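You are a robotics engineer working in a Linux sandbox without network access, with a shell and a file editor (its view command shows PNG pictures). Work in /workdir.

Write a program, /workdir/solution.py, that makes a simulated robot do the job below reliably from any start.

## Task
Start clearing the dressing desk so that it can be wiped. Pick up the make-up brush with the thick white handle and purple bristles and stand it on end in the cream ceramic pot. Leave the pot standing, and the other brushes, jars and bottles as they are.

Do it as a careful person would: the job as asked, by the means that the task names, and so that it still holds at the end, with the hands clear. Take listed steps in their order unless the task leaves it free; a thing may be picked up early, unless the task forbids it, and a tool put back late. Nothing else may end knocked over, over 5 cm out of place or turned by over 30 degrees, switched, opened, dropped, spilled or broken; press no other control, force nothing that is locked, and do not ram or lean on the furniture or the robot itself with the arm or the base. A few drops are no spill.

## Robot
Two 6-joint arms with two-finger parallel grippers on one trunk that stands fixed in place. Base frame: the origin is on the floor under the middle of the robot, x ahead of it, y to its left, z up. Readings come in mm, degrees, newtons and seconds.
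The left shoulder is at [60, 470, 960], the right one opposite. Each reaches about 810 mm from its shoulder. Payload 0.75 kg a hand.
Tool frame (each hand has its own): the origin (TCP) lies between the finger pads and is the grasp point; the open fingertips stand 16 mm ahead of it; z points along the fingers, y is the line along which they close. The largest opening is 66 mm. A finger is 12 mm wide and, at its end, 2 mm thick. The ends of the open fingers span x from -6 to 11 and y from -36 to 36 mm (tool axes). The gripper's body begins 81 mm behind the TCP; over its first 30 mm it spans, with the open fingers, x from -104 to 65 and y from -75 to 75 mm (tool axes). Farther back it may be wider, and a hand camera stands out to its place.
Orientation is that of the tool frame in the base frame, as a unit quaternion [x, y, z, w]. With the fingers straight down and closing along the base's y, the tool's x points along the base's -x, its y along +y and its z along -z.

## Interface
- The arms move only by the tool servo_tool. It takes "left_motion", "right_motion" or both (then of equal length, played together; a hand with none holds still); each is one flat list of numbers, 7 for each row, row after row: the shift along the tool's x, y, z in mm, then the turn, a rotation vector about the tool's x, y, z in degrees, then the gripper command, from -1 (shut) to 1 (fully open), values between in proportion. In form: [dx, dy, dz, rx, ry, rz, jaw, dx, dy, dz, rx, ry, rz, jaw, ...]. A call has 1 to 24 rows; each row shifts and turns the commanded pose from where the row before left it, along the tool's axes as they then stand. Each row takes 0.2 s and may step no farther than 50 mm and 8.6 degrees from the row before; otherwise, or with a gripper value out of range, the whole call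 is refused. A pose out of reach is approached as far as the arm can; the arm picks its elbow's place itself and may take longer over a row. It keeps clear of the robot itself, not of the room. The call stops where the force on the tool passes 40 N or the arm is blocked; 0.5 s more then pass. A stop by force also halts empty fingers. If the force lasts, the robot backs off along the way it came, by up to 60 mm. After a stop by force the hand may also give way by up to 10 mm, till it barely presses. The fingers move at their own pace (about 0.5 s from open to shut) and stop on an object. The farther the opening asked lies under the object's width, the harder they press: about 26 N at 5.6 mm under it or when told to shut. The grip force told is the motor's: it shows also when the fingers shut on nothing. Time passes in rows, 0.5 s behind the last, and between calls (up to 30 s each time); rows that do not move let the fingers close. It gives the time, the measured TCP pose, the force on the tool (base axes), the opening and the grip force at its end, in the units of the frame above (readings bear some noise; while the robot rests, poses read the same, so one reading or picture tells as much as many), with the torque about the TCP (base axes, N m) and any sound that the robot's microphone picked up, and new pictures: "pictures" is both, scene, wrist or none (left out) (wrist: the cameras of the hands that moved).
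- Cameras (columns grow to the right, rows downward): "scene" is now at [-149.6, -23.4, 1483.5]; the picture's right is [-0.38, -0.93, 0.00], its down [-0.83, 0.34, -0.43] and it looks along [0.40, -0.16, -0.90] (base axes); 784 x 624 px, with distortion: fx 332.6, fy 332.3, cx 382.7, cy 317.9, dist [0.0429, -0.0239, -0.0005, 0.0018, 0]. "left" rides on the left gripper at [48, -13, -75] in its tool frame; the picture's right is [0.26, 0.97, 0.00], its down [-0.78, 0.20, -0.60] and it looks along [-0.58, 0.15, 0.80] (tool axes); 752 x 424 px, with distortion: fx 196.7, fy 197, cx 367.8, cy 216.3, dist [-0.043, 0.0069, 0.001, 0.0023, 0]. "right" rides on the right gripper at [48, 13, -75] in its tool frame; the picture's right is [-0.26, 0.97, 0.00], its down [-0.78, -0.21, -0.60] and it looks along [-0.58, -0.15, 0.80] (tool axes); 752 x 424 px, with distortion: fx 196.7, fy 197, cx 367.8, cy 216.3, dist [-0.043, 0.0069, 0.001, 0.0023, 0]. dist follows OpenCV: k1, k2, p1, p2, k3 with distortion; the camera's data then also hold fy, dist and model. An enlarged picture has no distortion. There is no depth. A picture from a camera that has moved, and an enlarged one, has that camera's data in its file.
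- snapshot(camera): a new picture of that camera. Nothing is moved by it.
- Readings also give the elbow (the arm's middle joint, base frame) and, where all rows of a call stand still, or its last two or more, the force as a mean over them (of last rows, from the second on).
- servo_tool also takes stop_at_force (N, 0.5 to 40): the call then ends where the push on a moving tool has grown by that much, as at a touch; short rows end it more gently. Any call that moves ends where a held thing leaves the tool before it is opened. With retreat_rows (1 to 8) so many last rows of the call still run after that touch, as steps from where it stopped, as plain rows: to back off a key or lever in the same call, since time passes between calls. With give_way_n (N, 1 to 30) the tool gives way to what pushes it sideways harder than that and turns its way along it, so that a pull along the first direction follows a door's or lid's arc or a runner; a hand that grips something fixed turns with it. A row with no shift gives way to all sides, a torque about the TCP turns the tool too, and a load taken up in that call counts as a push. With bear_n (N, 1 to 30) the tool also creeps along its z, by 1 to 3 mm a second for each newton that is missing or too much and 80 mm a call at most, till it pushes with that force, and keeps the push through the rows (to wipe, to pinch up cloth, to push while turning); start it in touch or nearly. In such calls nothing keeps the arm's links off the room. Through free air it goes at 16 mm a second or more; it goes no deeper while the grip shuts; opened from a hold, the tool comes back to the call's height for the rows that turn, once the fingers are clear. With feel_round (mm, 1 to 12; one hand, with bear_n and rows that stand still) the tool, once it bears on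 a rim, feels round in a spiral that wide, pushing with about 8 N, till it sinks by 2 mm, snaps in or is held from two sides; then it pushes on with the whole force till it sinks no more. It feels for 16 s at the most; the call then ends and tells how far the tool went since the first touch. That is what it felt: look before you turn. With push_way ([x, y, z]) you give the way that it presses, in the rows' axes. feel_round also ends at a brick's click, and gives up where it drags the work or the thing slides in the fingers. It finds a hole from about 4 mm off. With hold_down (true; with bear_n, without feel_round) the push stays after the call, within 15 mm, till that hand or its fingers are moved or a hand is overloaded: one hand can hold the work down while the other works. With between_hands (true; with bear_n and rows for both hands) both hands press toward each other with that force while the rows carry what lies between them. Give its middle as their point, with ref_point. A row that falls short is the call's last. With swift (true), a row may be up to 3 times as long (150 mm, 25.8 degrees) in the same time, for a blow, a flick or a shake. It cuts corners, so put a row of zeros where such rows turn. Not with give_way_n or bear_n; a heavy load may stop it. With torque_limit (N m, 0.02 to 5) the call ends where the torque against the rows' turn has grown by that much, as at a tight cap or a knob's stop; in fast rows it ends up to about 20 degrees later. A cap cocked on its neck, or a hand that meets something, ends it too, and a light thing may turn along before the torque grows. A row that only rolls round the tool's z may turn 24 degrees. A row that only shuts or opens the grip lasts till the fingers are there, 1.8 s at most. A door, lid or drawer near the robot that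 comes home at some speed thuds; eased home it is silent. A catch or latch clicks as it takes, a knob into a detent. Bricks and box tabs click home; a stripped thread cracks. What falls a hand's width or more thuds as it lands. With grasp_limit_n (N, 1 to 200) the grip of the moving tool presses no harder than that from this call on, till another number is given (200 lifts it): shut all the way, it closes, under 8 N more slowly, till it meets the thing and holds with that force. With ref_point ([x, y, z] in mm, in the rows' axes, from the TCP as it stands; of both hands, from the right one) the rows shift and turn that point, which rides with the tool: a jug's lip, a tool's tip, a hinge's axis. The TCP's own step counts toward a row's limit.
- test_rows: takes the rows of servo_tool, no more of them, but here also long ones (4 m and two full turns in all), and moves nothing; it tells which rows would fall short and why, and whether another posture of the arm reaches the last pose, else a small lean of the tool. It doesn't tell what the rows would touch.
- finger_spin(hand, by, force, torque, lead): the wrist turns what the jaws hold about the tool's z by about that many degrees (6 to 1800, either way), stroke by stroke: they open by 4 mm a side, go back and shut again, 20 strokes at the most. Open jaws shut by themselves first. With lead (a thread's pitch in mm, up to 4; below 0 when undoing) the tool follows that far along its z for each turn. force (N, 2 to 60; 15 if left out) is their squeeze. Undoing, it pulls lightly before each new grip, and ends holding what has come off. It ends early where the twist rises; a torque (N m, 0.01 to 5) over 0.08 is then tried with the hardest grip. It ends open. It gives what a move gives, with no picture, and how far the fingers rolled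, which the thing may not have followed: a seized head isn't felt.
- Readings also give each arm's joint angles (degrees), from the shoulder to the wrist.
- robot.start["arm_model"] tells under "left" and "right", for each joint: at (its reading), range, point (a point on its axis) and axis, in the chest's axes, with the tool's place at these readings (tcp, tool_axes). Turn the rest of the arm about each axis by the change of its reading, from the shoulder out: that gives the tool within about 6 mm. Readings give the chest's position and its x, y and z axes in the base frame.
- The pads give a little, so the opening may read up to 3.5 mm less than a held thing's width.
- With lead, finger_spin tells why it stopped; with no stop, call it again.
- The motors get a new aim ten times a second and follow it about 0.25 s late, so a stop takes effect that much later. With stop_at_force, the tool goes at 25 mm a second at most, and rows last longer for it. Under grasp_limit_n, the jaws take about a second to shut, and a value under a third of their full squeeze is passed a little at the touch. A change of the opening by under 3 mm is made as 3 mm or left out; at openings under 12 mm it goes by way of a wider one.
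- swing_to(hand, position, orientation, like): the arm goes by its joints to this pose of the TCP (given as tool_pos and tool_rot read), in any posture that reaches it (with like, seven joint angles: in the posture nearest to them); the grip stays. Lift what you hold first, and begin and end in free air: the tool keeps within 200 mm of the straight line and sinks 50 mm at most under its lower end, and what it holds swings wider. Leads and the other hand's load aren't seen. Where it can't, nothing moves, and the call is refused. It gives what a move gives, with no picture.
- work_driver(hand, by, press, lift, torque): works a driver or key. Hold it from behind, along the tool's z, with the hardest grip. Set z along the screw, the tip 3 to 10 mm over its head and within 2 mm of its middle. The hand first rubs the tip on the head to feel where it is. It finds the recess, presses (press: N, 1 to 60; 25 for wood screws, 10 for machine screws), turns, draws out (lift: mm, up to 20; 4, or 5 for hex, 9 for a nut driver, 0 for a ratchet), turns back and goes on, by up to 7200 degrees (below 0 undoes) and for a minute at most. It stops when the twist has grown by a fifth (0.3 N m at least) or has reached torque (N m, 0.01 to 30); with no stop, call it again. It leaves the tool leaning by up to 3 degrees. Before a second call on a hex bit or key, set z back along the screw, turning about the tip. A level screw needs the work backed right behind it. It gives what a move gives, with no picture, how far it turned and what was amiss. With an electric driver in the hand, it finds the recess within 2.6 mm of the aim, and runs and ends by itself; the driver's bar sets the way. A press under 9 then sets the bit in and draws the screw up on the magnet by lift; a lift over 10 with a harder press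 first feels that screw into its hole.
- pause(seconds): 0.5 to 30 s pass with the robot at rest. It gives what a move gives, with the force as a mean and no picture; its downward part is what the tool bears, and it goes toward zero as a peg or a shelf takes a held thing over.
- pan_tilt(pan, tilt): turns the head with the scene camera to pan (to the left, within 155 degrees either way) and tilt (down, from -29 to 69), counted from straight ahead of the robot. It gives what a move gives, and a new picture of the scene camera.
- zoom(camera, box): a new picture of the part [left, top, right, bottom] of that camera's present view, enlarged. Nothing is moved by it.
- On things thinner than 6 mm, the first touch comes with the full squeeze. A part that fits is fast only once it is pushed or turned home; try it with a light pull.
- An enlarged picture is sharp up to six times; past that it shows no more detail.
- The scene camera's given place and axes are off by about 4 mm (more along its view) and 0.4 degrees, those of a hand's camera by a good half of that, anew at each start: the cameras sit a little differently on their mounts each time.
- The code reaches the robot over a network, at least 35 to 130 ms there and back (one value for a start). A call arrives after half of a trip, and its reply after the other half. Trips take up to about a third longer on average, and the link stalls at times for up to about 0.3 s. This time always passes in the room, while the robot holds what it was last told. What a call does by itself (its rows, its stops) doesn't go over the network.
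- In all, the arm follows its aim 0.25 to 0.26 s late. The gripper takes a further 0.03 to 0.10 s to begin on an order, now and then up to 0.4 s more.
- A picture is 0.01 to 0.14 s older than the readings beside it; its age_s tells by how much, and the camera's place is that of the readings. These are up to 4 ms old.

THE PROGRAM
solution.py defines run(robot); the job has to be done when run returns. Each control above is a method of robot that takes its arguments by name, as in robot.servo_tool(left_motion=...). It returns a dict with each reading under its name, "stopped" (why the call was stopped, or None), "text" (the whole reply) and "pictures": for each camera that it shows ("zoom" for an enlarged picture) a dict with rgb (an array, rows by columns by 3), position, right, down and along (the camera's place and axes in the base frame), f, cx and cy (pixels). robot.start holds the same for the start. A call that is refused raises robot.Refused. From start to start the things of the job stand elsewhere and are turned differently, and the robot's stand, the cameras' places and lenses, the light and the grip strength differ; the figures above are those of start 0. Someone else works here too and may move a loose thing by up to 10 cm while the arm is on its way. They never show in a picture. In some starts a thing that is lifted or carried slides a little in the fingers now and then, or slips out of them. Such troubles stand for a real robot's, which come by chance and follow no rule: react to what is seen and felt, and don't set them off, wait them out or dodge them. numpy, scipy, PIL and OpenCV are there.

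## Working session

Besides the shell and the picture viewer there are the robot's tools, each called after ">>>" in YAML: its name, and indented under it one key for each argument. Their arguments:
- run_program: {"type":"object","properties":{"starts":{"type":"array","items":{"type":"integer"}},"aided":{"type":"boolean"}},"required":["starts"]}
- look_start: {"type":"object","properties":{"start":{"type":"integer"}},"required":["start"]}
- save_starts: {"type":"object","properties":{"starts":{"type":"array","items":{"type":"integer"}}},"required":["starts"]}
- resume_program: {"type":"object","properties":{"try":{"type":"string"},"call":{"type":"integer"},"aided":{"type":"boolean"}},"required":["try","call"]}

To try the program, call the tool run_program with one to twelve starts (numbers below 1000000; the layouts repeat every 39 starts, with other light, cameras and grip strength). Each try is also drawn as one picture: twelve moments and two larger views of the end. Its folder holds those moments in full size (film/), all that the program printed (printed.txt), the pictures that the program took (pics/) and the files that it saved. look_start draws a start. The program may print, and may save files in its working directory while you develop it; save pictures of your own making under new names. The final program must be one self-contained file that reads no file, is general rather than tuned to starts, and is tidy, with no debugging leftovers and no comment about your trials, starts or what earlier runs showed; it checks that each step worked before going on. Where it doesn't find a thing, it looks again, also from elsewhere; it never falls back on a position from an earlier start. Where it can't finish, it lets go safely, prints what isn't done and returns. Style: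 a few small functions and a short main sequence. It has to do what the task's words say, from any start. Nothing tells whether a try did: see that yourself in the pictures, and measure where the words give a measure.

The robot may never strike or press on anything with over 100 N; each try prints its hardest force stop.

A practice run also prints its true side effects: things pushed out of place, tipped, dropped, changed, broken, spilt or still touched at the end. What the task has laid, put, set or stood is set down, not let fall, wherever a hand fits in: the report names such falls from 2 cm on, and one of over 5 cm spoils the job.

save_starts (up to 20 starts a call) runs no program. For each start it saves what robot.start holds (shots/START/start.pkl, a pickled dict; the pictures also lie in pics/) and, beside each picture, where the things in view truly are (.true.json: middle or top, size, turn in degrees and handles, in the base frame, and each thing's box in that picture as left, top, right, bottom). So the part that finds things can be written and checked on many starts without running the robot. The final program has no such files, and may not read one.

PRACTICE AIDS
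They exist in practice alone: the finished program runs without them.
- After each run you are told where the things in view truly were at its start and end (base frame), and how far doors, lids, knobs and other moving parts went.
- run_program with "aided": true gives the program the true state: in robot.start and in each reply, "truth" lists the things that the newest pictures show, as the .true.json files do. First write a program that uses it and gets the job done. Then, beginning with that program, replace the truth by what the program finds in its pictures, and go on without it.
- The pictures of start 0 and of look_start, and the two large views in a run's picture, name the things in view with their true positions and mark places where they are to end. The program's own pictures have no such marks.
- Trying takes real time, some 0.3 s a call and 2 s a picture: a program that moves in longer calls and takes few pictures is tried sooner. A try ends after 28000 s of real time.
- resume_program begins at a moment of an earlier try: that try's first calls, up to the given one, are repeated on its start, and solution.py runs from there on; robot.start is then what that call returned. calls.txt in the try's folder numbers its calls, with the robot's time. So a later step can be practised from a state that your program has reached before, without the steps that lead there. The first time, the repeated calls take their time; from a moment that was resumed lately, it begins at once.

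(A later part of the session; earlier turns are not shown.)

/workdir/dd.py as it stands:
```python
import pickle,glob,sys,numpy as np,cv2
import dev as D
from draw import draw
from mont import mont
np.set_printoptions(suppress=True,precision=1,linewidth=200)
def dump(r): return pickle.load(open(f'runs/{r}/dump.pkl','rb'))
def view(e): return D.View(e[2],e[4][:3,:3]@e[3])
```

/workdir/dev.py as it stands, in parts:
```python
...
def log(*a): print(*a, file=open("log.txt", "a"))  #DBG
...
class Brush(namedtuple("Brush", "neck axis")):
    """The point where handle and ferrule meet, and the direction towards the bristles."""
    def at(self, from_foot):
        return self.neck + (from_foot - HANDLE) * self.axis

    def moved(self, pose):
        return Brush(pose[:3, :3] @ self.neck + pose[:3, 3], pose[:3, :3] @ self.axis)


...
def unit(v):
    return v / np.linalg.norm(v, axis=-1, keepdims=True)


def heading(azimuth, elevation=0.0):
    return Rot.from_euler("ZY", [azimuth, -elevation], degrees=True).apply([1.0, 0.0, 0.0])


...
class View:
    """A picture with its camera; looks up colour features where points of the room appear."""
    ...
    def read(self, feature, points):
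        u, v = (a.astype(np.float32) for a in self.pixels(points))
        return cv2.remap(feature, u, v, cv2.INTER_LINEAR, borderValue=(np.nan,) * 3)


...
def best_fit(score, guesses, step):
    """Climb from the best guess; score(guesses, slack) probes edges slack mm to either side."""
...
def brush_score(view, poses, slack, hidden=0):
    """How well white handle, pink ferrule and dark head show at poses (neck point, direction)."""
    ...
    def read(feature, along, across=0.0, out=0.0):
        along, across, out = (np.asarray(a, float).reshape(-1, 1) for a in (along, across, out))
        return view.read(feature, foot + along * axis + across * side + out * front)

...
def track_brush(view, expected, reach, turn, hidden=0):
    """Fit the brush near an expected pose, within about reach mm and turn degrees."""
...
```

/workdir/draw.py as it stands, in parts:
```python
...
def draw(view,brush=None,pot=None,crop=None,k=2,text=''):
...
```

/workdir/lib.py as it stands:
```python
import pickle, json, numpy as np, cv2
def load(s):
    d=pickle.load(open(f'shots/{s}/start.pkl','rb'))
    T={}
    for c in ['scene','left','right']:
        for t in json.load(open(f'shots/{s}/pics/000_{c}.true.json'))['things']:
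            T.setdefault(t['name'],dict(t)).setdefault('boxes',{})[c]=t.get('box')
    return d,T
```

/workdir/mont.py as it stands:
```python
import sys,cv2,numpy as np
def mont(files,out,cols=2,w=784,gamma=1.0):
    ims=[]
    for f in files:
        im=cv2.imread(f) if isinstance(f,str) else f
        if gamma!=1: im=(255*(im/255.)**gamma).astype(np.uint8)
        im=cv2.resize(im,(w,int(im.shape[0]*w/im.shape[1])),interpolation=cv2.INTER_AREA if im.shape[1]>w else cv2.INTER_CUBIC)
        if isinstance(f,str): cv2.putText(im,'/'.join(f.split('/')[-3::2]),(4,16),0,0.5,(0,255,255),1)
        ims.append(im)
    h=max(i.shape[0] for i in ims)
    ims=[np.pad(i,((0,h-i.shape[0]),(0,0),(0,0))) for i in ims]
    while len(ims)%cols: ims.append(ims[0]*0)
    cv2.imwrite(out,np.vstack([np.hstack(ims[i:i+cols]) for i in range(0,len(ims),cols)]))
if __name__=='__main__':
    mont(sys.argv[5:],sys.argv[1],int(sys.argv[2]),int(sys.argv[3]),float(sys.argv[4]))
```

>>> run_program:
  starts: [101,102,103,104,105,106,107,108]

```text
start 101: the program ran to its end; ended at 71 s after 62 calls; force stops 0; side effects: none; picture: runs/010_start101/film.png
truly, at the start (base frame, mm): blush brush middle [481.0, -28.0, 757.0], turned 160.0 degrees; brush pot middle [269.0, -143.0, 798.0], turned 87.0 degrees; toner cap middle [518.0, -167.0, 903.0], turned -90.0 degrees; lotion pump middle [533.0, -88.0, 907.0], slid to -0.0 (shut 0.0, open 9.0); face powder jar lid middle [476.0, 34.0, 791.0], turned -100.0 degrees; eyeliner pen middle [341.0, 99.0, 754.0], turned -34.0 degrees; eyeliner pen cap middle [307.0, 119.0, 754.0], turned -30.0 degrees; toner bottle middle [518.0, -167.0, 827.0], turned -90.0 degrees; cleansing balm jar lid middle [498.0, 107.0,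 790.0], turned -90.0 degrees; face powder jar middle [476.0, 34.0, 769.0], turned -100.0 degrees; powder brush middle [418.0, 150.0, 757.0], turned 120.0 degrees; lip brush middle [395.0, -17.0, 753.0], turned 153.0 degrees; tissue pack middle [556.0, -412.0, 1144.0], turned -89.0 degrees; face cream jar lid middle [496.0, 180.0, 793.0], turned -70.0 degrees; cleansing balm jar middle [498.0, 107.0, 767.0], turned -90.0 degrees; lotion pump bottle middle [531.0, -88.0, 822.0], turned -90.0 degrees
truly, at the end (base frame, mm): blush brush middle [283.0, -147.0, 825.0], turned 122.0 degrees; brush pot middle [269.0, -143.0, 798.0], turned 87.0 degrees; lip liner middle [371.0, 240.0, 754.0], turned -173.0 degrees; lip balm middle [399.0, 285.0, 757.0], turned -174.0 degrees; eyeliner brush middle [404.0, 333.0, 753.0], turned -37.0 degrees; toner cap middle [518.0, -167.0, 903.0], turned -90.0 degrees; lip liner cap middle [404.0, 245.0, 754.0], turned -172.0 degrees; lip balm cap middle [423.0, 290.0, 757.0], turned -169.0 degrees; eyeliner pen cap middle [307.0, 119.0, 754.0], turned -30.0 degrees; tissue pack middle [556.0, -412.0, 1144.0], turned -89.0 degrees; eyebrow brush middle [449.0, 269.0, 756.0], turned -85.0 degrees; foundation cap middle [492.0, 233.0, 804.0], turned -84.0 degrees; eyebrow pencil cap middle [405.0, 427.0, 755.0], turned 54.0 degrees; eyeshadow brush middle [442.0, 335.0, 755.0], turned 157.0 degrees; eyebrow pencil middle [432.0, 412.0, 755.0], turned 58.0 degrees; eyeliner pen middle [341.0, 99.0, 754.0], turned -34.0 degrees
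truly, parts that move: lotion pump slides from 0 (shut) to 9 (open) mm: -0 at the start, -0 to -0 on the way, -0 at the end

start 102: the program ran to its end; ended at 74 s after 61 calls; force stops 0; side effects: none; picture: runs/010_start102/film.png
truly, at the start (base frame, mm): blush brush middle [431.0, 21.0, 757.0], turned 160.0 degrees; brush pot middle [261.0, -96.0, 798.0], turned 88.0 degrees; toner cap middle [468.0, -117.0, 903.0], turned -90.0 degrees; tissue pack middle [506.0, -362.0, 1144.0], turned -89.0 degrees; lotion pump middle [483.0, -39.0, 907.0], slid to -0.0 (shut 0.0, open 9.0); toner bottle middle [468.0, -117.0, 827.0], turned -90.0 degrees; face powder jar lid middle [426.0, 84.0, 791.0], turned -100.0 degrees; eyeliner pen middle [291.0, 149.0, 754.0], turned -34.0 degrees; eyeliner pen cap middle [257.0, 169.0, 754.0], turned -30.0 degrees; cleansing balm jar lid middle [448.0, 156.0, 790.0], turned -90.0 degrees; lip brush middle [345.0, 33.0, 753.0], turned 153.0 degrees; lotion pump bottle middle [481.0, -38.0, 822.0], turned -90.0 degrees; face powder jar middle [426.0, 84.0, 769.0], turned -100.0 degrees; powder brush middle [368.0, 200.0, 757.0], turned 120.0 degrees; curtain middle [543.0, 100.0, 1169.0], its own corners [[512.0, 411.0, 762.0], [560.0, -201.0, 762.0], [572.0, -207.0, 1900.0], [517.0, 445.0, 1900.0]], 3% lying open; face cream jar lid middle [446.0, 230.0, 793.0], turned -70.0 degrees
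truly, at the end (base frame, mm): blush brush middle [275.0, -97.0, 825.0], turned -161.0 degrees; brush pot middle [261.0, -96.0, 798.0], turned 88.0 degrees; tissue pack middle [506.0, -362.0, 1144.0], turned -89.0 degrees; lip liner middle [321.0, 290.0, 754.0], turned -173.0 degrees; lip balm middle [349.0, 335.0, 757.0], turned -174.0 degrees; lip liner cap middle [354.0, 295.0, 754.0], turned -172.0 degrees; foundation cap middle [442.0, 283.0, 804.0], turned -84.0 degrees; toner cap middle [468.0, -117.0, 903.0], turned -90.0 degrees; eyeliner pen cap middle [257.0, 169.0, 754.0], turned -30.0 degrees; lip balm cap middle [373.0, 339.0, 757.0], turned -169.0 degrees; eyeliner brush middle [354.0, 383.0, 753.0], turned -37.0 degrees; eyebrow brush middle [399.0, 319.0, 756.0], turned -85.0 degrees; face cream jar lid middle [446.0, 230.0, 793.0], turned -70.0 degrees; eyeliner pen middle [291.0, 149.0, 754.0], turned -34.0 degrees; foundation bottle middle [442.0, 283.0, 777.0], turned -84.0 degrees; powder brush middle [368.0, 200.0, 757.0], turned 120.0 degrees
truly, parts that move: lotion pump slides from 0 (shut) to 9 (open) mm: -0 at the start, -0 to -0 on the way, -0 at the end

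start 103: the program ran to its end; ended at 72 s after 62 calls; force stops 0; side effects: none; picture: runs/010_start103/film.png
truly, at the start (base frame, mm): blush brush middle [431.0, -29.0, 757.0], turned 160.0 degrees; brush pot middle [241.0, -127.0, 798.0], turned 120.0 degrees; lotion pump middle [483.0, -89.0, 907.0], slid to -0.0 (shut 0.0, open 9.0); tissue pack middle [506.0, -412.0, 1144.0], turned -89.0 degrees; face powder jar lid middle [426.0, 34.0, 791.0], turned -100.0 degrees; cleansing balm jar lid middle [448.0, 106.0, 790.0], turned -90.0 degrees; toner cap middle [468.0, -167.0, 903.0], turned -90.0 degrees; face powder jar middle [426.0, 34.0, 769.0], turned -100.0 degrees; lip brush middle [345.0, -17.0, 753.0], turned 153.0 degrees; lotion pump bottle middle [481.0, -88.0, 822.0], turned -90.0 degrees; eyeliner pen middle [291.0, 99.0, 754.0], turned -34.0 degrees; powder brush middle [368.0, 150.0, 757.0], turned 120.0 degrees; cleansing balm jar middle [448.0, 106.0, 767.0], turned -90.0 degrees; face cream jar lid middle [446.0, 180.0, 793.0], turned -70.0 degrees; eyeliner pen cap middle [257.0, 119.0, 754.0], turned -30.0 degrees; foundation cap middle [442.0, 233.0, 804.0], turned -84.0 degrees
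truly, at the end (base frame, mm): blush brush middle [255.0, -126.0, 825.0], turned 103.0 degrees; brush pot middle [241.0, -127.0, 798.0], turned 120.0 degrees; toner cap middle [468.0, -167.0, 903.0], turned -90.0 degrees; tissue pack middle [506.0, -412.0, 1144.0], turned -89.0 degrees; lip liner middle [321.0, 240.0, 754.0], turned -173.0 degrees; lip balm middle [349.0, 285.0, 757.0], turned -174.0 degrees; lip liner cap middle [354.0, 245.0, 754.0], turned -172.0 degrees; eyeliner brush middle [354.0, 333.0, 753.0], turned -37.0 degrees; foundation cap middle [442.0, 233.0, 804.0], turned -84.0 degrees; lip balm cap middle [373.0, 289.0, 757.0], turned -169.0 degrees; eyebrow brush middle [399.0, 269.0, 756.0], turned -85.0 degrees; eyeliner pen cap middle [257.0, 119.0, 754.0], turned -30.0 degrees; eyeshadow brush middle [392.0, 335.0, 755.0], turned 157.0 degrees; lotion pump middle [483.0, -89.0, 907.0], slid to -0.0 (shut 0.0, open 9.0); face cream jar lid middle [446.0, 180.0, 793.0], turned -70.0 degrees; toner bottle middle [468.0, -167.0, 827.0], turned -90.0 degrees
truly, parts that move: lotion pump slides from 0 (shut) to 9 (open) mm: -0 at the start, -0 to -0 on the way, -0 at the end

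start 104: the program ran to its end; ended at 74 s after 63 calls; force stops 0; side effects: none; picture: runs/010_start104/film.png
truly, at the start (base frame, mm): blush brush middle [531.0, -79.0, 757.0], turned 160.0 degrees; brush pot middle [468.0, -201.0, 798.0], turned -142.0 degrees; eyeliner pen cap middle [357.0, 69.0, 754.0], turned -30.0 degrees; eyeliner pen middle [391.0, 49.0, 754.0], turned -34.0 degrees; face powder jar lid middle [526.0, -16.0, 791.0], turned -100.0 degrees; powder brush middle [468.0, 99.0, 757.0], turned 120.0 degrees; cleansing balm jar lid middle [548.0, 56.0, 790.0], turned -90.0 degrees; lotion pump middle [583.0, -139.0, 907.0], slid to -0.0 (shut 0.0, open 9.0); lip brush middle [445.0, -67.0, 753.0], turned 153.0 degrees; face powder jar middle [526.0, -16.0, 769.0], turned -100.0 degrees; face cream jar lid middle [546.0, 130.0, 793.0], turned -70.0 degrees; lip liner middle [421.0, 190.0, 754.0], turned -173.0 degrees; cleansing balm jar middle [548.0, 56.0, 767.0], turned -90.0 degrees; foundation cap middle [542.0, 183.0, 804.0], turned -84.0 degrees; lip liner cap middle [454.0, 195.0, 754.0], turned -172.0 degrees; face cream jar middle [546.0, 130.0, 770.0], turned -70.0 degrees
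truly, at the end (base frame, mm): blush brush middle [482.0, -200.0, 825.0], turned 90.0 degrees; brush pot middle [468.0, -201.0, 798.0], turned -142.0 degrees; lip liner middle [421.0, 190.0, 754.0], turned -173.0 degrees; eyeliner brush middle [454.0, 283.0, 753.0], turned -37.0 degrees; lip balm middle [449.0, 235.0, 757.0], turned -174.0 degrees; toner cap middle [568.0, -217.0, 903.0], turned -90.0 degrees; eyebrow pencil cap middle [455.0, 377.0, 755.0], turned 54.0 degrees; lip balm cap middle [473.0, 239.0, 757.0], turned -169.0 degrees; lip liner cap middle [454.0, 195.0, 754.0], turned -172.0 degrees; pencil drawer middle [350.0, 391.0, 691.0], slid to 68.0 (shut 0.0, open 190.0); eyebrow pencil middle [482.0, 362.0, 755.0], turned 58.0 degrees; eyebrow brush middle [499.0, 219.0, 756.0], turned -85.0 degrees; eyeshadow brush middle [492.0, 285.0, 755.0], turned 157.0 degrees; eyeliner pen cap middle [357.0, 69.0, 754.0], turned -30.0 degrees; foundation cap middle [542.0, 183.0, 804.0], turned -84.0 degrees; lotion pump middle [583.0, -139.0, 907.0], slid to -0.0 (shut 0.0, open 9.0)
truly, parts that move: lotion pump slides from 0 (shut) to 9 (open) mm: -0 at the start, -0 to -0 on the way, -0 at the end; pencil drawer slides from 0 (shut) to 190 (open) mm: 68 at the start, 68 to 68 on the way, 68 at the end

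start 105: the program ran to its end; ended at 74 s after 64 calls; force stops 0; side effects: none; picture: runs/010_start105/film.png
truly, at the start (base frame, mm): blush brush middle [481.0, -29.0, 757.0], turned 160.0 degrees; brush pot middle [411.0, -166.0, 798.0], turned -126.0 degrees; toner cap middle [518.0, -167.0, 903.0], turned -90.0 degrees; lotion pump middle [533.0, -89.0, 907.0], slid to -0.0 (shut 0.0, open 9.0); eyeliner pen cap middle [307.0, 119.0, 754.0], turned -30.0 degrees; tissue pack middle [556.0, -412.0, 1144.0], turned -89.0 degrees; eyeliner pen middle [341.0, 99.0, 754.0], turned -34.0 degrees; face powder jar lid middle [476.0, 34.0, 791.0], turned -100.0 degrees; toner bottle middle [518.0, -167.0, 827.0], turned -90.0 degrees; powder brush middle [418.0, 150.0, 757.0], turned 120.0 degrees; lip brush middle [395.0, -17.0, 753.0], turned 153.0 degrees; cleansing balm jar lid middle [498.0, 106.0, 790.0], turned -90.0 degrees; face powder jar middle [476.0, 34.0, 769.0], turned -100.0 degrees; face cream jar lid middle [496.0, 180.0, 793.0], turned -70.0 degrees; lotion pump bottle middle [531.0, -88.0, 822.0], turned -90.0 degrees; lip liner middle [371.0, 240.0, 754.0], turned -173.0 degrees
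truly, at the end (base frame, mm): blush brush middle [424.0, -175.0, 825.0], turned -163.0 degrees; brush pot middle [411.0, -166.0, 798.0], turned -126.0 degrees; lip liner middle [371.0, 240.0, 754.0], turned -173.0 degrees; lip balm middle [399.0, 285.0, 757.0], turned -174.0 degrees; toner cap middle [518.0, -167.0, 903.0], turned -90.0 degrees; eyeliner brush middle [404.0, 333.0, 753.0], turned -37.0 degrees; lip liner cap middle [404.0, 245.0, 754.0], turned -172.0 degrees; lip balm cap middle [423.0, 289.0, 757.0], turned -169.0 degrees; tissue pack middle [556.0, -412.0, 1144.0], turned -89.0 degrees; eyeliner pen cap middle [307.0, 119.0, 754.0], turned -30.0 degrees; eyebrow brush middle [449.0, 269.0, 756.0], turned -85.0 degrees; foundation cap middle [492.0, 233.0, 804.0], turned -84.0 degrees; eyebrow pencil cap middle [405.0, 427.0, 755.0], turned 54.0 degrees; eyeshadow brush middle [442.0, 335.0, 755.0], turned 157.0 degrees; eyebrow pencil middle [432.0, 412.0, 755.0], turned 58.0 degrees; eyeliner pen middle [341.0, 99.0, 754.0], turned -34.0 degrees
truly, parts that move: lotion pump slides from 0 (shut) to 9 (open) mm: -0 at the start, -0 to -0 on the way, -0 at the end

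start 106: the program ran to its end; ended at 66 s after 58 calls; force stops 0; side effects: none; picture: runs/010_start106/film.png
truly, at the start (base frame, mm): blush brush middle [481.0, -78.0, 757.0], turned 160.0 degrees; brush pot middle [369.0, -201.0, 798.0], turned 99.0 degrees; toner cap middle [518.0, -217.0, 903.0], turned -90.0 degrees; eyeliner pen middle [341.0, 49.0, 754.0], turned -34.0 degrees; tissue pack middle [556.0, -462.0, 1144.0], turned -89.0 degrees; eyeliner pen cap middle [307.0, 69.0, 754.0], turned -30.0 degrees; face powder jar lid middle [476.0, -16.0, 791.0], turned -100.0 degrees; cleansing balm jar lid middle [498.0, 57.0, 790.0], turned -90.0 degrees; powder brush middle [418.0, 100.0, 757.0], turned 120.0 degrees; face cream jar lid middle [496.0, 130.0, 793.0], turned -70.0 degrees; foundation cap middle [492.0, 183.0, 804.0], turned -84.0 degrees; lotion pump middle [533.0, -138.0, 907.0], slid to -0.0 (shut 0.0, open 9.0); face powder jar middle [476.0, -16.0, 769.0], turned -100.0 degrees; cleansing balm jar middle [498.0, 57.0, 767.0], turned -90.0 degrees; lip liner middle [371.0, 190.0, 754.0], turned -173.0 degrees; face cream jar middle [496.0, 130.0, 770.0], turned -70.0 degrees
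truly, at the end (base frame, mm): blush brush middle [383.0, -201.0, 825.0], turned 131.0 degrees; brush pot middle [369.0, -201.0, 798.0], turned 99.0 degrees; toner cap middle [518.0, -217.0, 903.0], turned -90.0 degrees; lip balm middle [399.0, 235.0, 757.0], turned -174.0 degrees; lip liner middle [371.0, 190.0, 754.0], turned -173.0 degrees; eyeliner brush middle [404.0, 283.0, 753.0], turned -37.0 degrees; eyebrow pencil cap middle [405.0, 377.0, 755.0], turned 54.0 degrees; lip balm cap middle [423.0, 240.0, 757.0], turned -169.0 degrees; lip liner cap middle [404.0, 195.0, 754.0], turned -172.0 degrees; lotion pump middle [533.0, -138.0, 907.0], slid to -0.0 (shut 0.0, open 9.0); eyebrow pencil middle [432.0, 362.0, 755.0], turned 58.0 degrees; eyebrow brush middle [449.0, 219.0, 756.0], turned -85.0 degrees; eyeshadow brush middle [442.0, 285.0, 755.0], turned 157.0 degrees; foundation cap middle [492.0, 183.0, 804.0], turned -84.0 degrees; tissue pack middle [556.0, -462.0, 1144.0], turned -89.0 degrees; toner bottle middle [518.0, -217.0, 827.0], turned -90.0 degrees
truly, parts that move: lotion pump slides from 0 (shut) to 9 (open) mm: -0 at the start, -0 to -0 on the way, -0 at the end; pencil drawer slides from 0 (shut) to 190 (open) mm: 68 at the start, 68 to 68 on the way, 68 at the end

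start 107: the program ran to its end; ended at 70 s after 62 calls; force stops 0; side effects: none; picture: runs/010_start107/film.png
truly, at the start (base frame, mm): blush brush middle [531.0, -79.0, 757.0], turned 160.0 degrees; brush pot middle [349.0, -224.0, 798.0], turned 84.0 degrees; eyeliner pen cap middle [357.0, 69.0, 754.0], turned -30.0 degrees; eyeliner pen middle [391.0, 49.0, 754.0], turned -34.0 degrees; powder brush middle [468.0, 99.0, 757.0], turned 120.0 degrees; face powder jar lid middle [526.0, -16.0, 791.0], turned -100.0 degrees; cleansing balm jar lid middle [548.0, 56.0, 790.0], turned -90.0 degrees; lip liner middle [421.0, 190.0, 754.0], turned -173.0 degrees; face cream jar lid middle [546.0, 130.0, 793.0], turned -70.0 degrees; lip brush middle [445.0, -67.0, 753.0], turned 153.0 degrees; foundation cap middle [542.0, 183.0, 804.0], turned -84.0 degrees; toner cap middle [568.0, -217.0, 903.0], turned -90.0 degrees; face powder jar middle [526.0, -16.0, 769.0], turned -100.0 degrees; lip liner cap middle [454.0, 195.0, 754.0], turned -172.0 degrees; lotion pump middle [583.0, -139.0, 907.0], slid to -0.0 (shut 0.0, open 9.0); cleansing balm jar middle [548.0, 56.0, 767.0], turned -90.0 degrees
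truly, at the end (base frame, mm): blush brush middle [363.0, -223.0, 825.0], turned 176.0 degrees; brush pot middle [349.0, -224.0, 798.0], turned 84.0 degrees; lip liner middle [421.0, 190.0, 754.0], turned -173.0 degrees; lip balm middle [449.0, 235.0, 757.0], turned -174.0 degrees; eyeliner brush middle [454.0, 283.0, 753.0], turned -37.0 degrees; toner cap middle [568.0, -217.0, 903.0], turned -90.0 degrees; eyebrow pencil cap middle [455.0, 377.0, 755.0], turned 54.0 degrees; lip liner cap middle [454.0, 195.0, 754.0], turned -172.0 degrees; lip balm cap middle [473.0, 239.0, 757.0], turned -169.0 degrees; pencil drawer middle [350.0, 391.0, 691.0], slid to 68.0 (shut 0.0, open 190.0); eyeliner pen cap middle [357.0, 69.0, 754.0], turned -30.0 degrees; eyebrow pencil middle [482.0, 362.0, 755.0], turned 58.0 degrees; eyebrow brush middle [499.0, 219.0, 756.0], turned -85.0 degrees; eyeshadow brush middle [492.0, 285.0, 755.0], turned 157.0 degrees; lotion pump middle [583.0, -139.0, 907.0], slid to -0.0 (shut 0.0, open 9.0); foundation cap middle [542.0, 183.0, 804.0], turned -84.0 degrees
truly, parts that move: lotion pump slides from 0 (shut) to 9 (open) mm: -0 at the start, -0 to -0 on the way, -0 at the end; pencil drawer slides from 0 (shut) to 190 (open) mm: 68 at the start, 68 to 68 on the way, 68 at the end

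start 108: the program ran to its end; ended at 67 s after 59 calls; force stops 0; side effects: none; picture: runs/010_start108/film.png
truly, at the start (base frame, mm): blush brush middle [431.0, -28.0, 757.0], turned 160.0 degrees; brush pot middle [285.0, -171.0, 798.0], turned -102.0 degrees; tissue pack middle [511.0, -407.0, 1139.0]; night cream tub middle [500.0, -350.0, 1365.0], turned -90.0 degrees; lotion pump middle [483.0, -88.0, 907.0], slid to -0.0 (shut 0.0, open 9.0); lid middle [500.0, -350.0, 1388.0], turned -90.0 degrees; face powder jar lid middle [426.0, 34.0, 791.0], turned -100.0 degrees; tea tree oil bottle middle [500.0, -450.0, 1380.0], turned -90.0 degrees; eyeliner pen middle [291.0, 99.0, 754.0], turned -34.0 degrees; toner cap middle [468.0, -167.0, 903.0], turned -90.0 degrees; eyeliner pen cap middle [257.0, 119.0, 754.0], turned -30.0 degrees; cleansing balm jar lid middle [448.0, 107.0, 790.0], turned -90.0 degrees; lip brush middle [345.0, -17.0, 753.0], turned 153.0 degrees; face powder jar middle [426.0, 34.0, 769.0], turned -100.0 degrees; powder brush middle [368.0, 150.0, 757.0], turned 120.0 degrees; face cream jar lid middle [446.0, 180.0, 793.0], turned -70.0 degrees
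truly, at the end (base frame, mm): blush brush middle [299.0, -170.0, 825.0], turned 99.0 degrees; brush pot middle [285.0, -171.0, 798.0], turned -102.0 degrees; toner cap middle [468.0, -167.0, 903.0], turned -90.0 degrees; tissue pack middle [506.0, -410.0, 1139.0]; lip liner middle [321.0, 240.0, 754.0], turned -173.0 degrees; lip balm middle [349.0, 285.0, 757.0], turned -174.0 degrees; eyeliner brush middle [354.0, 333.0, 753.0], turned -37.0 degrees; lip liner cap middle [354.0, 245.0, 754.0], turned -172.0 degrees; foundation cap middle [442.0, 233.0, 804.0], turned -84.0 degrees; lip balm cap middle [373.0, 290.0, 757.0], turned -169.0 degrees; eyebrow brush middle [399.0, 269.0, 756.0], turned -85.0 degrees; eyeshadow brush middle [392.0, 335.0, 755.0], turned 157.0 degrees; eyeliner pen cap middle [257.0, 119.0, 754.0], turned -30.0 degrees; toner bottle middle [468.0, -167.0, 827.0], turned -90.0 degrees; eyebrow pencil cap middle [355.0, 427.0, 755.0], turned 54.0 degrees; face cream jar lid middle [446.0, 180.0, 793.0], turned -70.0 degrees
truly, parts that move: lotion pump slides from 0 (shut) to 9 (open) mm: -0 at the start, -0 to -0 on the way, -0 at the end
```

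```bash
cd /workdir && cat > summ.py <<'E'
import sys,glob,re
for r in sorted(glob.glob('runs/'+sys.argv[1]+'*')):
    try: L=open(r+'/log.txt').read().split('\n')
    except: continue
    out=r[5:]+' '
    for l in L:
        if l.startswith('   brush'):
            m=re.search(r'\] (\-?\d\.\d+) d \[(.*?)\]',l); d=[float(x) for x in m.group(2).split()]
            out+=f' b{float(m.group(1))*100:.0f}/{sum(x*x for x in d)**.5:.0f}'
        elif l.startswith('   pot'):
            m=re.search(r'\] (\-?\d\.\d+) foot \[(.*?)\]',l); out+=f' P{float(m.group(1))*100:.0f}({",".join(str(round(float(x))) for x in m.group(2).split())})'
        elif l.startswith('SURVEY'):
            m=re.findall(r'\] (\-?\d\.\d+)',l); out+=f' S{m[0][2:]},{m[1][2:]}'
        elif ' grip 0 ' in l: out+=' G'+l.split()[-2]
        elif l.startswith('TROUBLE') or l.startswith('STOP'): out+=' <'+l+'>'
    print(out)
E
python3 summ.py 009; python3 summ.py 010; for r in runs/010*; do grep -B1 "left .*grip 0" $r/log.txt | head -1 | cut -c1-130; done
```

```text
009_start100  S93,74 b91/9 b87/6 b79/3 G11.8 b83/11 b85/3 b86/2 b84/3 G11.5 b87/4 P63(-64,-3,37) b90/1 P47(-30,0,23) S6,72
010_start101  S91,56 b93/8 b87/7 b74/3 G12.0 b86/25 b87/3 b87/2 b86/2 G13.6 b80/5 P65(-78,11,44) b80/1 P42(-35,-1,28) S6,57
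010_start102  S9,75 b92/8 b89/2 b77/1 G11.8 b86/13 b88/2 b89/2 b88/3 G14.1 b82/3 P50(-61,-11,48) b82/1 P36(-32,0,24) S67,71
010_start103  S92,81 b88/16 b91/3 b80/3 G11.9 b86/16 b87/2 b88/0 b86/1 G13.3 b83/4 P69(-72,5,41) b84/1 P44(-26,-2,22) S62,78
010_start104  S9,68 b94/11 b88/5 b85/2 G11.7 b84/20 b84/3 b85/2 b84/2 G11.7 b88/4 P60(-70,-24,36) b86/1 P53(-32,3,23) S6,63
010_start105  S92,81 b90/14 b89/3 b76/2 G12.0 b86/16 b88/3 b87/2 b89/2 G13.8 b81/4 P67(-75,14,55) b83/1 P45(-34,-4,22) S64,8
010_start106  S93,8 b92/13 b88/4 b84/2 G12.0 b87/11 b87/2 b87/1 b87/1 G13.7 b82/2 P72(-67,25,54) b83/1 P53(-38,-2,19) S61,79
010_start107  S91,69 b92/12 b85/5 b81/2 G11.7 b83/16 b84/1 b86/1 b85/2 G13.6 b82/3 P67(-61,8,51) b83/1 P43(-34,-4,23) S59,67
010_start108  S95,82 b90/14 b87/3 b84/1 G11.8 b86/17 b85/3 b86/2 b85/3 G12.5 b90/4 P59(-88,-23,33) b88/0 P43(-26,5,22) S64,8
 23.6 left  [420.  -16.7 768.7] err [ 0.1 -1.9  5.9] [-0.1  0.4  0.2] lag [0.02, 1.5, 0.26, 0.18, -0.87, -0.31] w 23.2 F [-2.0, 1.
 25.5 left  [370.7  36.8 765. ] err [ 0.6 -1.2  3.1] [0.2 0.2 0.1] lag [0.11, 0.94, 0.77, 1.11, -0.86, -1.1] w 22.6 F [-3.0, 0.4, 
 24.7 left  [382.6  -0.8 762.6] err [ 1.4 -3.   6.2] [-0.3  0.4 -0.2] lag [0.21, 1.48, -0.44, 0.33, -0.8, -0.46] w 23.1 F [-11.2, 
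 26.6 left  [474.7 -66.8 775.1] err [ 5.9 -5.5 12. ] [-1.1  1.8 -0.7] lag [0.18, 0.77, -0.51, -0.11, 0.15, 0.14] w 22.8 F [-16.2, 
 26.0 left  [417.  -22.6 770.1] err [ 0.2 -2.3  4.8] [-0.3  0.4 -0.1] lag [-0.0, 0.91, 0.7, 0.33, -0.65, -0.25] w 22.5 F [1.6, -5.
 23.1 left  [425.5 -63.4 769.2] err [ 2.2 -1.4  3.3] [-0.2  0.5 -0.2] lag [-0.08, 0.84, -0.1, -0.07, -0.24, -0.05] w 22.6 F [-4.3,
 24.0 left  [471.8 -64.7 769.5] err [0.4 0.7 4.1] [ 0.4  0.3 -0.1] lag [-0.07, 1.01, 1.55, -0.06, -1.58, -0.38] w 24.1 F [-1.8, 0.
 22.6 left  [379.4  -1.7 763.6] err [ 1.6 -1.9  3.1] [-0.2  0.5 -0.4] lag [-0.0, 0.93, -0.31, 0.02, -0.15, -0.08] w 22.8 F [-8.9, 
```

View /workdir/runs/010_start103/film.png

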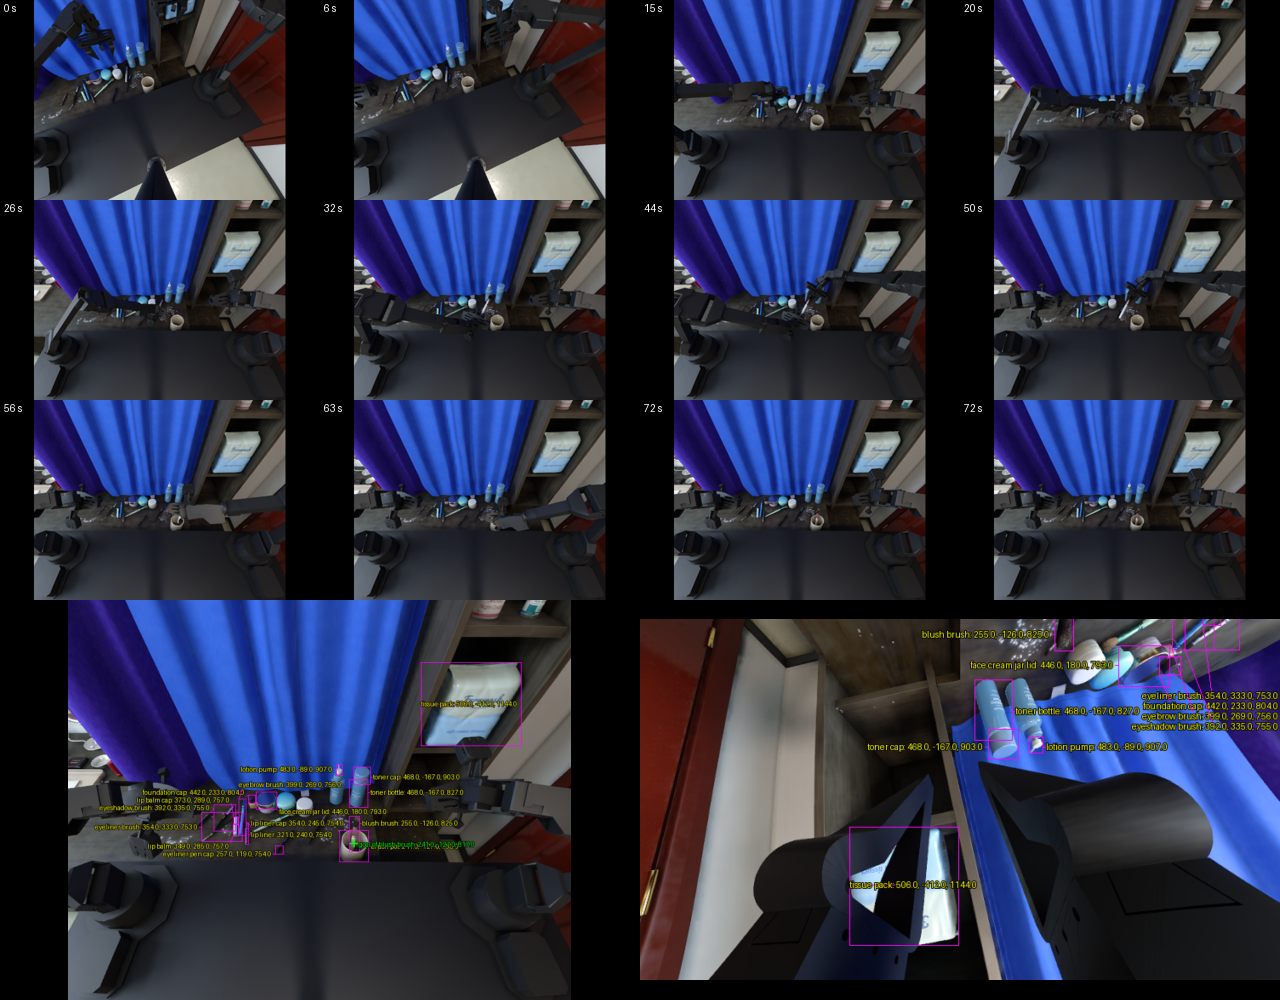

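```bash
cd /workdir && grep -h "finger offset" runs/007*/printed.txt runs/009*/log.txt runs/010*/log.txt | awk '{printf "%s ", $NF}'; echo; python3 - <<'E'
from dd import *
from lib import load
from scipy.spatial.transform import Rotation as Rot
d,T=load(2)
print([j['range'] for j in d['arm_model']['left']['joints']] if 'joints' in d['arm_model']['left'] else d['arm_model']['left'])
ims=[]
for r in sorted(glob.glob('runs/009*')+glob.glob('runs/010*')):
    E=dump(r[5:]); e=[e for e in E if e[0]=='giver'][0]; v=view(e); b0=D.Brush(*e[5]); inv=np.linalg.inv(e[4])
    out=r[5:]
    ang=lambda b:np.degrees(np.arctan2(*b.moved(inv).axis[[2,0]]))
    for da,ds in((0,0),(20,8),(-20,-8)):
        ax=Rot.from_rotvec(e[4][:3,1]*da,degrees=True).apply(b0.axis); exp=D.Brush(b0.at(28)+ax*(62.5+ds),ax)
        b,val=D.track_brush(v,exp,18,18); out+=f' | {b.moved(inv).at(28)} {ang(b):.0f} {val:.2f}'
    print(out,'nom',b0.moved(inv).at(28),f'{ang(b0):.0f}')
    ims.append(draw(v,b,k=1))
mont(ims[:6],'pics/a.png',3,500)
E
```

```text
0.93 0.79 0.36 0.78 0.83 0.77 0.91 0.79 0.85 0.81 0.82 0.8 0.37 0.79 0.86 0.78 0.87 0.8 0.92 0.78 0.95 0.75 0.83 0.75 0.89 0.81 0.85 0.78 0.86 0.76 0.95 0.79 
{'at': [51.79, 16.64, 0.0, 68.33, 0.09, 95.69, 51.78], 'range': [[-175.0, 175.0], [-104.0, 70.0], [0.0, 0.0], [2.0, 178.0], [-175.0, 175.0], [-105.0, 126.0], [-175.0, 175.0]], 'point': [[60.0, 470.0, -48.0], [60.0, 470.0, 0.0], [60.0, 470.0, 0.0], [148.4, 357.7, 270.4], [271.7, 201.1, 287.9], [333.3, 122.8, 296.6], [332.4, 123.7, 191.9]], 'axis': [[0.0, 0.0, -1.0], [0.7857, 0.6186, 0.0], [0.0, 0.0, 0.0], [0.7857, 0.6186, 0.0], [-0.6162, 0.7827, -0.0875], [0.7858, 0.6184, -0.0016], [0.0085, -0.0082, 0.9999]], 'slides': [False, False, False, False, False, False, False], 'tcp': [331.7, 124.5, 96.9], 'tool_axes':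 [[-1.0, -0.0005, 0.0077], [-0.0004, 1.0, 0.0082], [-0.0077, 0.0082, -0.9999]]}
009_start100 | [ 4.4 -3.7  8.4] 43 0.77 | [-4.3 -1.7 15.8] 28 0.74 | [15.8 -5.  -1.3] 57 0.73 nom [ 0.8 -0.  11.1] 33
010_start101 | [ 2.9 -1.3 10.1] 39 0.76 | [-5.8  0.2 18. ] 21 0.73 | [ 3.  -1.4  9.9] 39 0.76 nom [ 3.  -0.  10.6] 31
010_start102 | [ 7.3 -2.9  7.3] 42 0.76 | [-5.4 -1.1 17.9] 16 0.72 | [ 9.2 -2.3  3.7] 45 0.76 nom [ 1.8  0.  10.7] 32
010_start103 | [-2.1 -1.  11.2] 33 0.77 | [-9.2 -0.8 16.4] 11 0.75 | [ 0.2 -1.2 10.9] 36 0.77 nom [ 3.  -0.  10.5] 33
010_start104 | [-10.5  -2.   14.9] 33 0.82 | [-10.7  -2.   15.1] 33 0.82 | [-10.3  -2.1  15. ] 33 0.82 nom [ 1.8 -0.   9.8] 34
010_start105 | [ 4.1 -1.2  9. ] 39 0.77 | [-8.  -0.4 16.3] 9 0.72 | [ 4.8 -1.4  8.2] 40 0.77 nom [ 2.8  0.  10.8] 31
010_start106 | [ 1.4 -0.5 10. ] 37 0.76 | [-8.  -0.1 15.2] 13 0.73 | [ 2.3 -0.7  8.2] 38 0.75 nom [ 3.   0.  10.3] 32
010_start107 | [ 5.4 -1.4  7.2] 39 0.75 | [-5.3  0.1 17.4] 14 0.71 | [34.7 -3.6  6.3] 72 0.72 nom [ 3.4  0.  10.3] 32
010_start108 | [-2.9 -1.8 13.3] 29 0.78 | [-2.7 -1.9 13.1] 29 0.78 | [13.5 -3.3 -1.8] 54 0.75 nom [ 1.8 -0.  10.3] 33
```

View /workdir/pics/a.png

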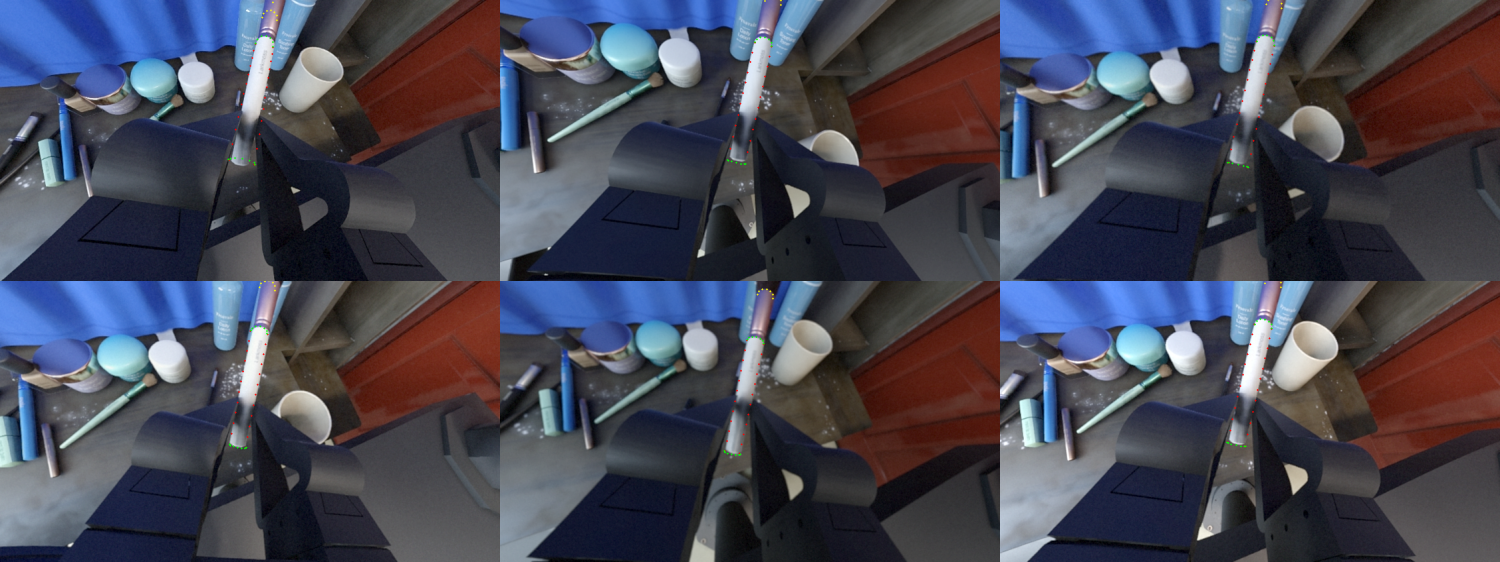

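```bash
cd /workdir && sed -n 7,22p runs/010_start104/log.txt | cut -c1-175; python3 - <<'E'
from dd import *
import time
def search_standing(view,pot):
    ways=np.array([D.heading(a,e) for a in range(0,360,6) for e in (56,60,66)])
    feet=pot+(D.POT_FLOOR-D.POT_HEIGHT)*D.UP-45*ways*[1,1,0]/ways[:,2:]
    b,v=None,None
    g=np.c_[feet+D.HANDLE*ways,ways]
    pose,val=D.best_fit(lambda p,s:D.brush_score(view,p,s,60),g,[3,3,2,.03,.03,.03])
    return D.Brush(pose[:3],D.unit(pose[3:])),val
ims=[]
for r in sorted(glob.glob('runs/009*')+glob.glob('runs/010*')):
    E=[e for e in dump(r[5:]) if e[0]=='survey']; out=r[5:]
    for e in E:
        v=D.View(e[2]); b,val=search_standing(v,e[4]); out+=f' | {val:.2f} foot {b.at(0)-e[4]} ax {b.axis*100}'
    print(out); ims.append(draw(v,b,pot=e[4],crop=300,k=2,text=f'{val:.2f}'))
mont(ims,'pics/a.png',5,300)
E
```

```text
SURVEY [536.4 -90.2 756.7] [ 93.6 -35.2   0. ] 0.9 [ 469.9 -212.1  845. ] 0.68
 17.4 left  [445.9  18.1 985.5] err [6.3 6.9 1.6] [ 0.4 -0.1  0.1] lag [0.14, 0.88, -0.56, -0.12, 0.0, 0.22] w 22.8 F [-13.2, 17.9, -4.6]
 19.0 left  [479.  -66.2 859.4] err [-0.6  2.6 -4.5] [ 0.2 -0.6  0.2] lag [-0.14, 1.12, -1.68, -0.03, 0.5, 0.15] w 22.8 F [-17.1, 27.0, 0.1]
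   brush [527.5 -87.  762.8] [ 93.5 -35.3   3.2] 0.94 d [-8.9  3.1  6.4] local [  1.4   2.8 114.9] [86.1  0.  50.9]
 20.9 left  [467.4 -62.5 788.9] err [ -2.6   2.8 -19.2] [ 0.9 -1.3  0.5] lag [-0.05, -0.83, 0.78, -0.03, -0.73, 0.08] w 22.8 F [12.0, -19.4, -2.7]
 21.8 left  [468.8 -60.7 788.1] err [ -1.2   4.6 -20. ] [ 0.8 -1.4  0.6] lag [0.22, -2.63, 0.95, 0.16, -0.73, -0.01] w 22.8 F [0.1, -0.6, -8.3]
 22.8 left  [470.4 -62.3 810.6] err [0.4 3.  2.5] [ 0.5 -0.3 -0.1] lag [-0.17, -2.15, 0.59, 0.14, -0.29, -0.06] w 22.8 F [18.8, -29.9, -6.8]
   brush [525.3 -83.5 760.3] [ 93.6 -35.1   3.4] 0.88 d [-2.2  3.5 -2.5] local [29.7  1.2 79.7] [85.1  0.3 52.5]
 24.2 left  [468.6 -63.4 784.9] err [ 0.5 -1.3  5.4] [-0.1 -0.  -0.1] lag [-0.17, 0.26, 1.31, 0.63, -1.29, -0.61] w 22.8 F [-1.3, 3.7, 5.7]
 25.1 left  [468.4 -63.8 780.5] err [ 0.3 -1.7  1. ] [-0.3  0.4 -0. ] lag [0.05, 0.24, 1.39, 0.47, -0.92, -0.48] w 22.8 F [3.4, -6.0, 4.2]
   brush [525.8 -82.4 758.9] [ 93.8 -34.6   3.5] 0.85 d [ 0.6  1.2 -1.4] local [46.  -3.1 57.2] [84.5 -0.7 53.5]
 26.6 left  [474.7 -66.8 775.1] err [ 5.9 -5.5 12. ] [-1.1  1.8 -0.7] lag [0.18, 0.77, -0.51, -0.11, 0.15, 0.14] w 22.8 F [-16.2, 25.5, 5.7]
 28.8 left  [475.7 -67.2 774.9] grip 0 11.7 32.2
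 29.8 left  [471.8 -61.6 775.5] err [ -3.9   5.6 -14.4] [ 0.7 -1.4  0.4] lag [-0.01, -1.96, -0.05, -0.32, 0.46, 0.43] w 11.7 F [17.6, -27.7, -10.1]
 31.2 left  [448.2 -47.9 814.6] err [-0.2  5.  -5. ] [ 1.  -0.8  0. ] lag [-0.19, -2.13, 0.77, 0.32, -0.22, -0.27] w 11.7 F [14.3, -24.8, -7.5]
 34.0 left  [320.6 -24.8 903. ] err [-2.  -0.9  1.4] [-0.7 -0.2  0.1] lag [-0.15, -1.74, 0.72, 0.64, -0.31, -0.7] w 11.7 F [4.7, -17.9, -6.3]
009_start100 | 0.53 foot [ 26.9 -19.2 -88.5] ax [-52.5  21.2  82.4] | 0.77 foot [ -2.8  10.7 -92.2] ax [ 27.  -19.5  94.3]
010_start101 | 0.44 foot [ 10.6   4.5 -67.1] ax [-51.7  -3.1  85.5] | 0.76 foot [-34.8   7.  -72.8] ax [ 51.2 -10.6  85.2]
010_start102 | 0.42 foot [ 23.3 -10.3 -97.8] ax [-38.7  29.5  87.4] | 0.74 foot [ -19.7  -12.1 -103.8] ax [54.9  9.4 83.1]
010_start103 | 0.39 foot [  5.9  -8.  -63.3] ax [-37.6  33.4  86.4] | 0.70 foot [-10.6   2.2 -91.4] ax [36.  -3.6 93.2]
010_start104 | 0.45 foot [  8.  -37.4 -82.2] ax [-6.1 65.3 75.5] | 0.71 foot [-13.3  -2.5 -83.8] ax [29.9  6.3 95.2]
010_start105 | 0.43 foot [ 32.   -7.3 -85. ] ax [-57.3  14.3  80.7] | 0.75 foot [ -7.9  -8.7 -90.9] ax [28.8 -2.  95.7]
010_start106 | 0.50 foot [ 25.  -31.9 -84.2] ax [-52.7  22.4  82. ] | 0.74 foot [ -6.7  -8.6 -97.1] ax [35.8  7.  93.1]
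010_start107 | 0.49 foot [  4.4  93.4 -21.2] ax [-28.3 -94.5  16.6] | 0.79 foot [-11.2  -3.  -89.9] ax [34.2  6.  93.8]
010_start108 | 0.47 foot [ 12.1   1.5 -74.9] ax [-47.4   2.6  88. ] | 0.68 foot [-24.1  -3.2 -96. ] ax [53.3  2.5 84.6]
```

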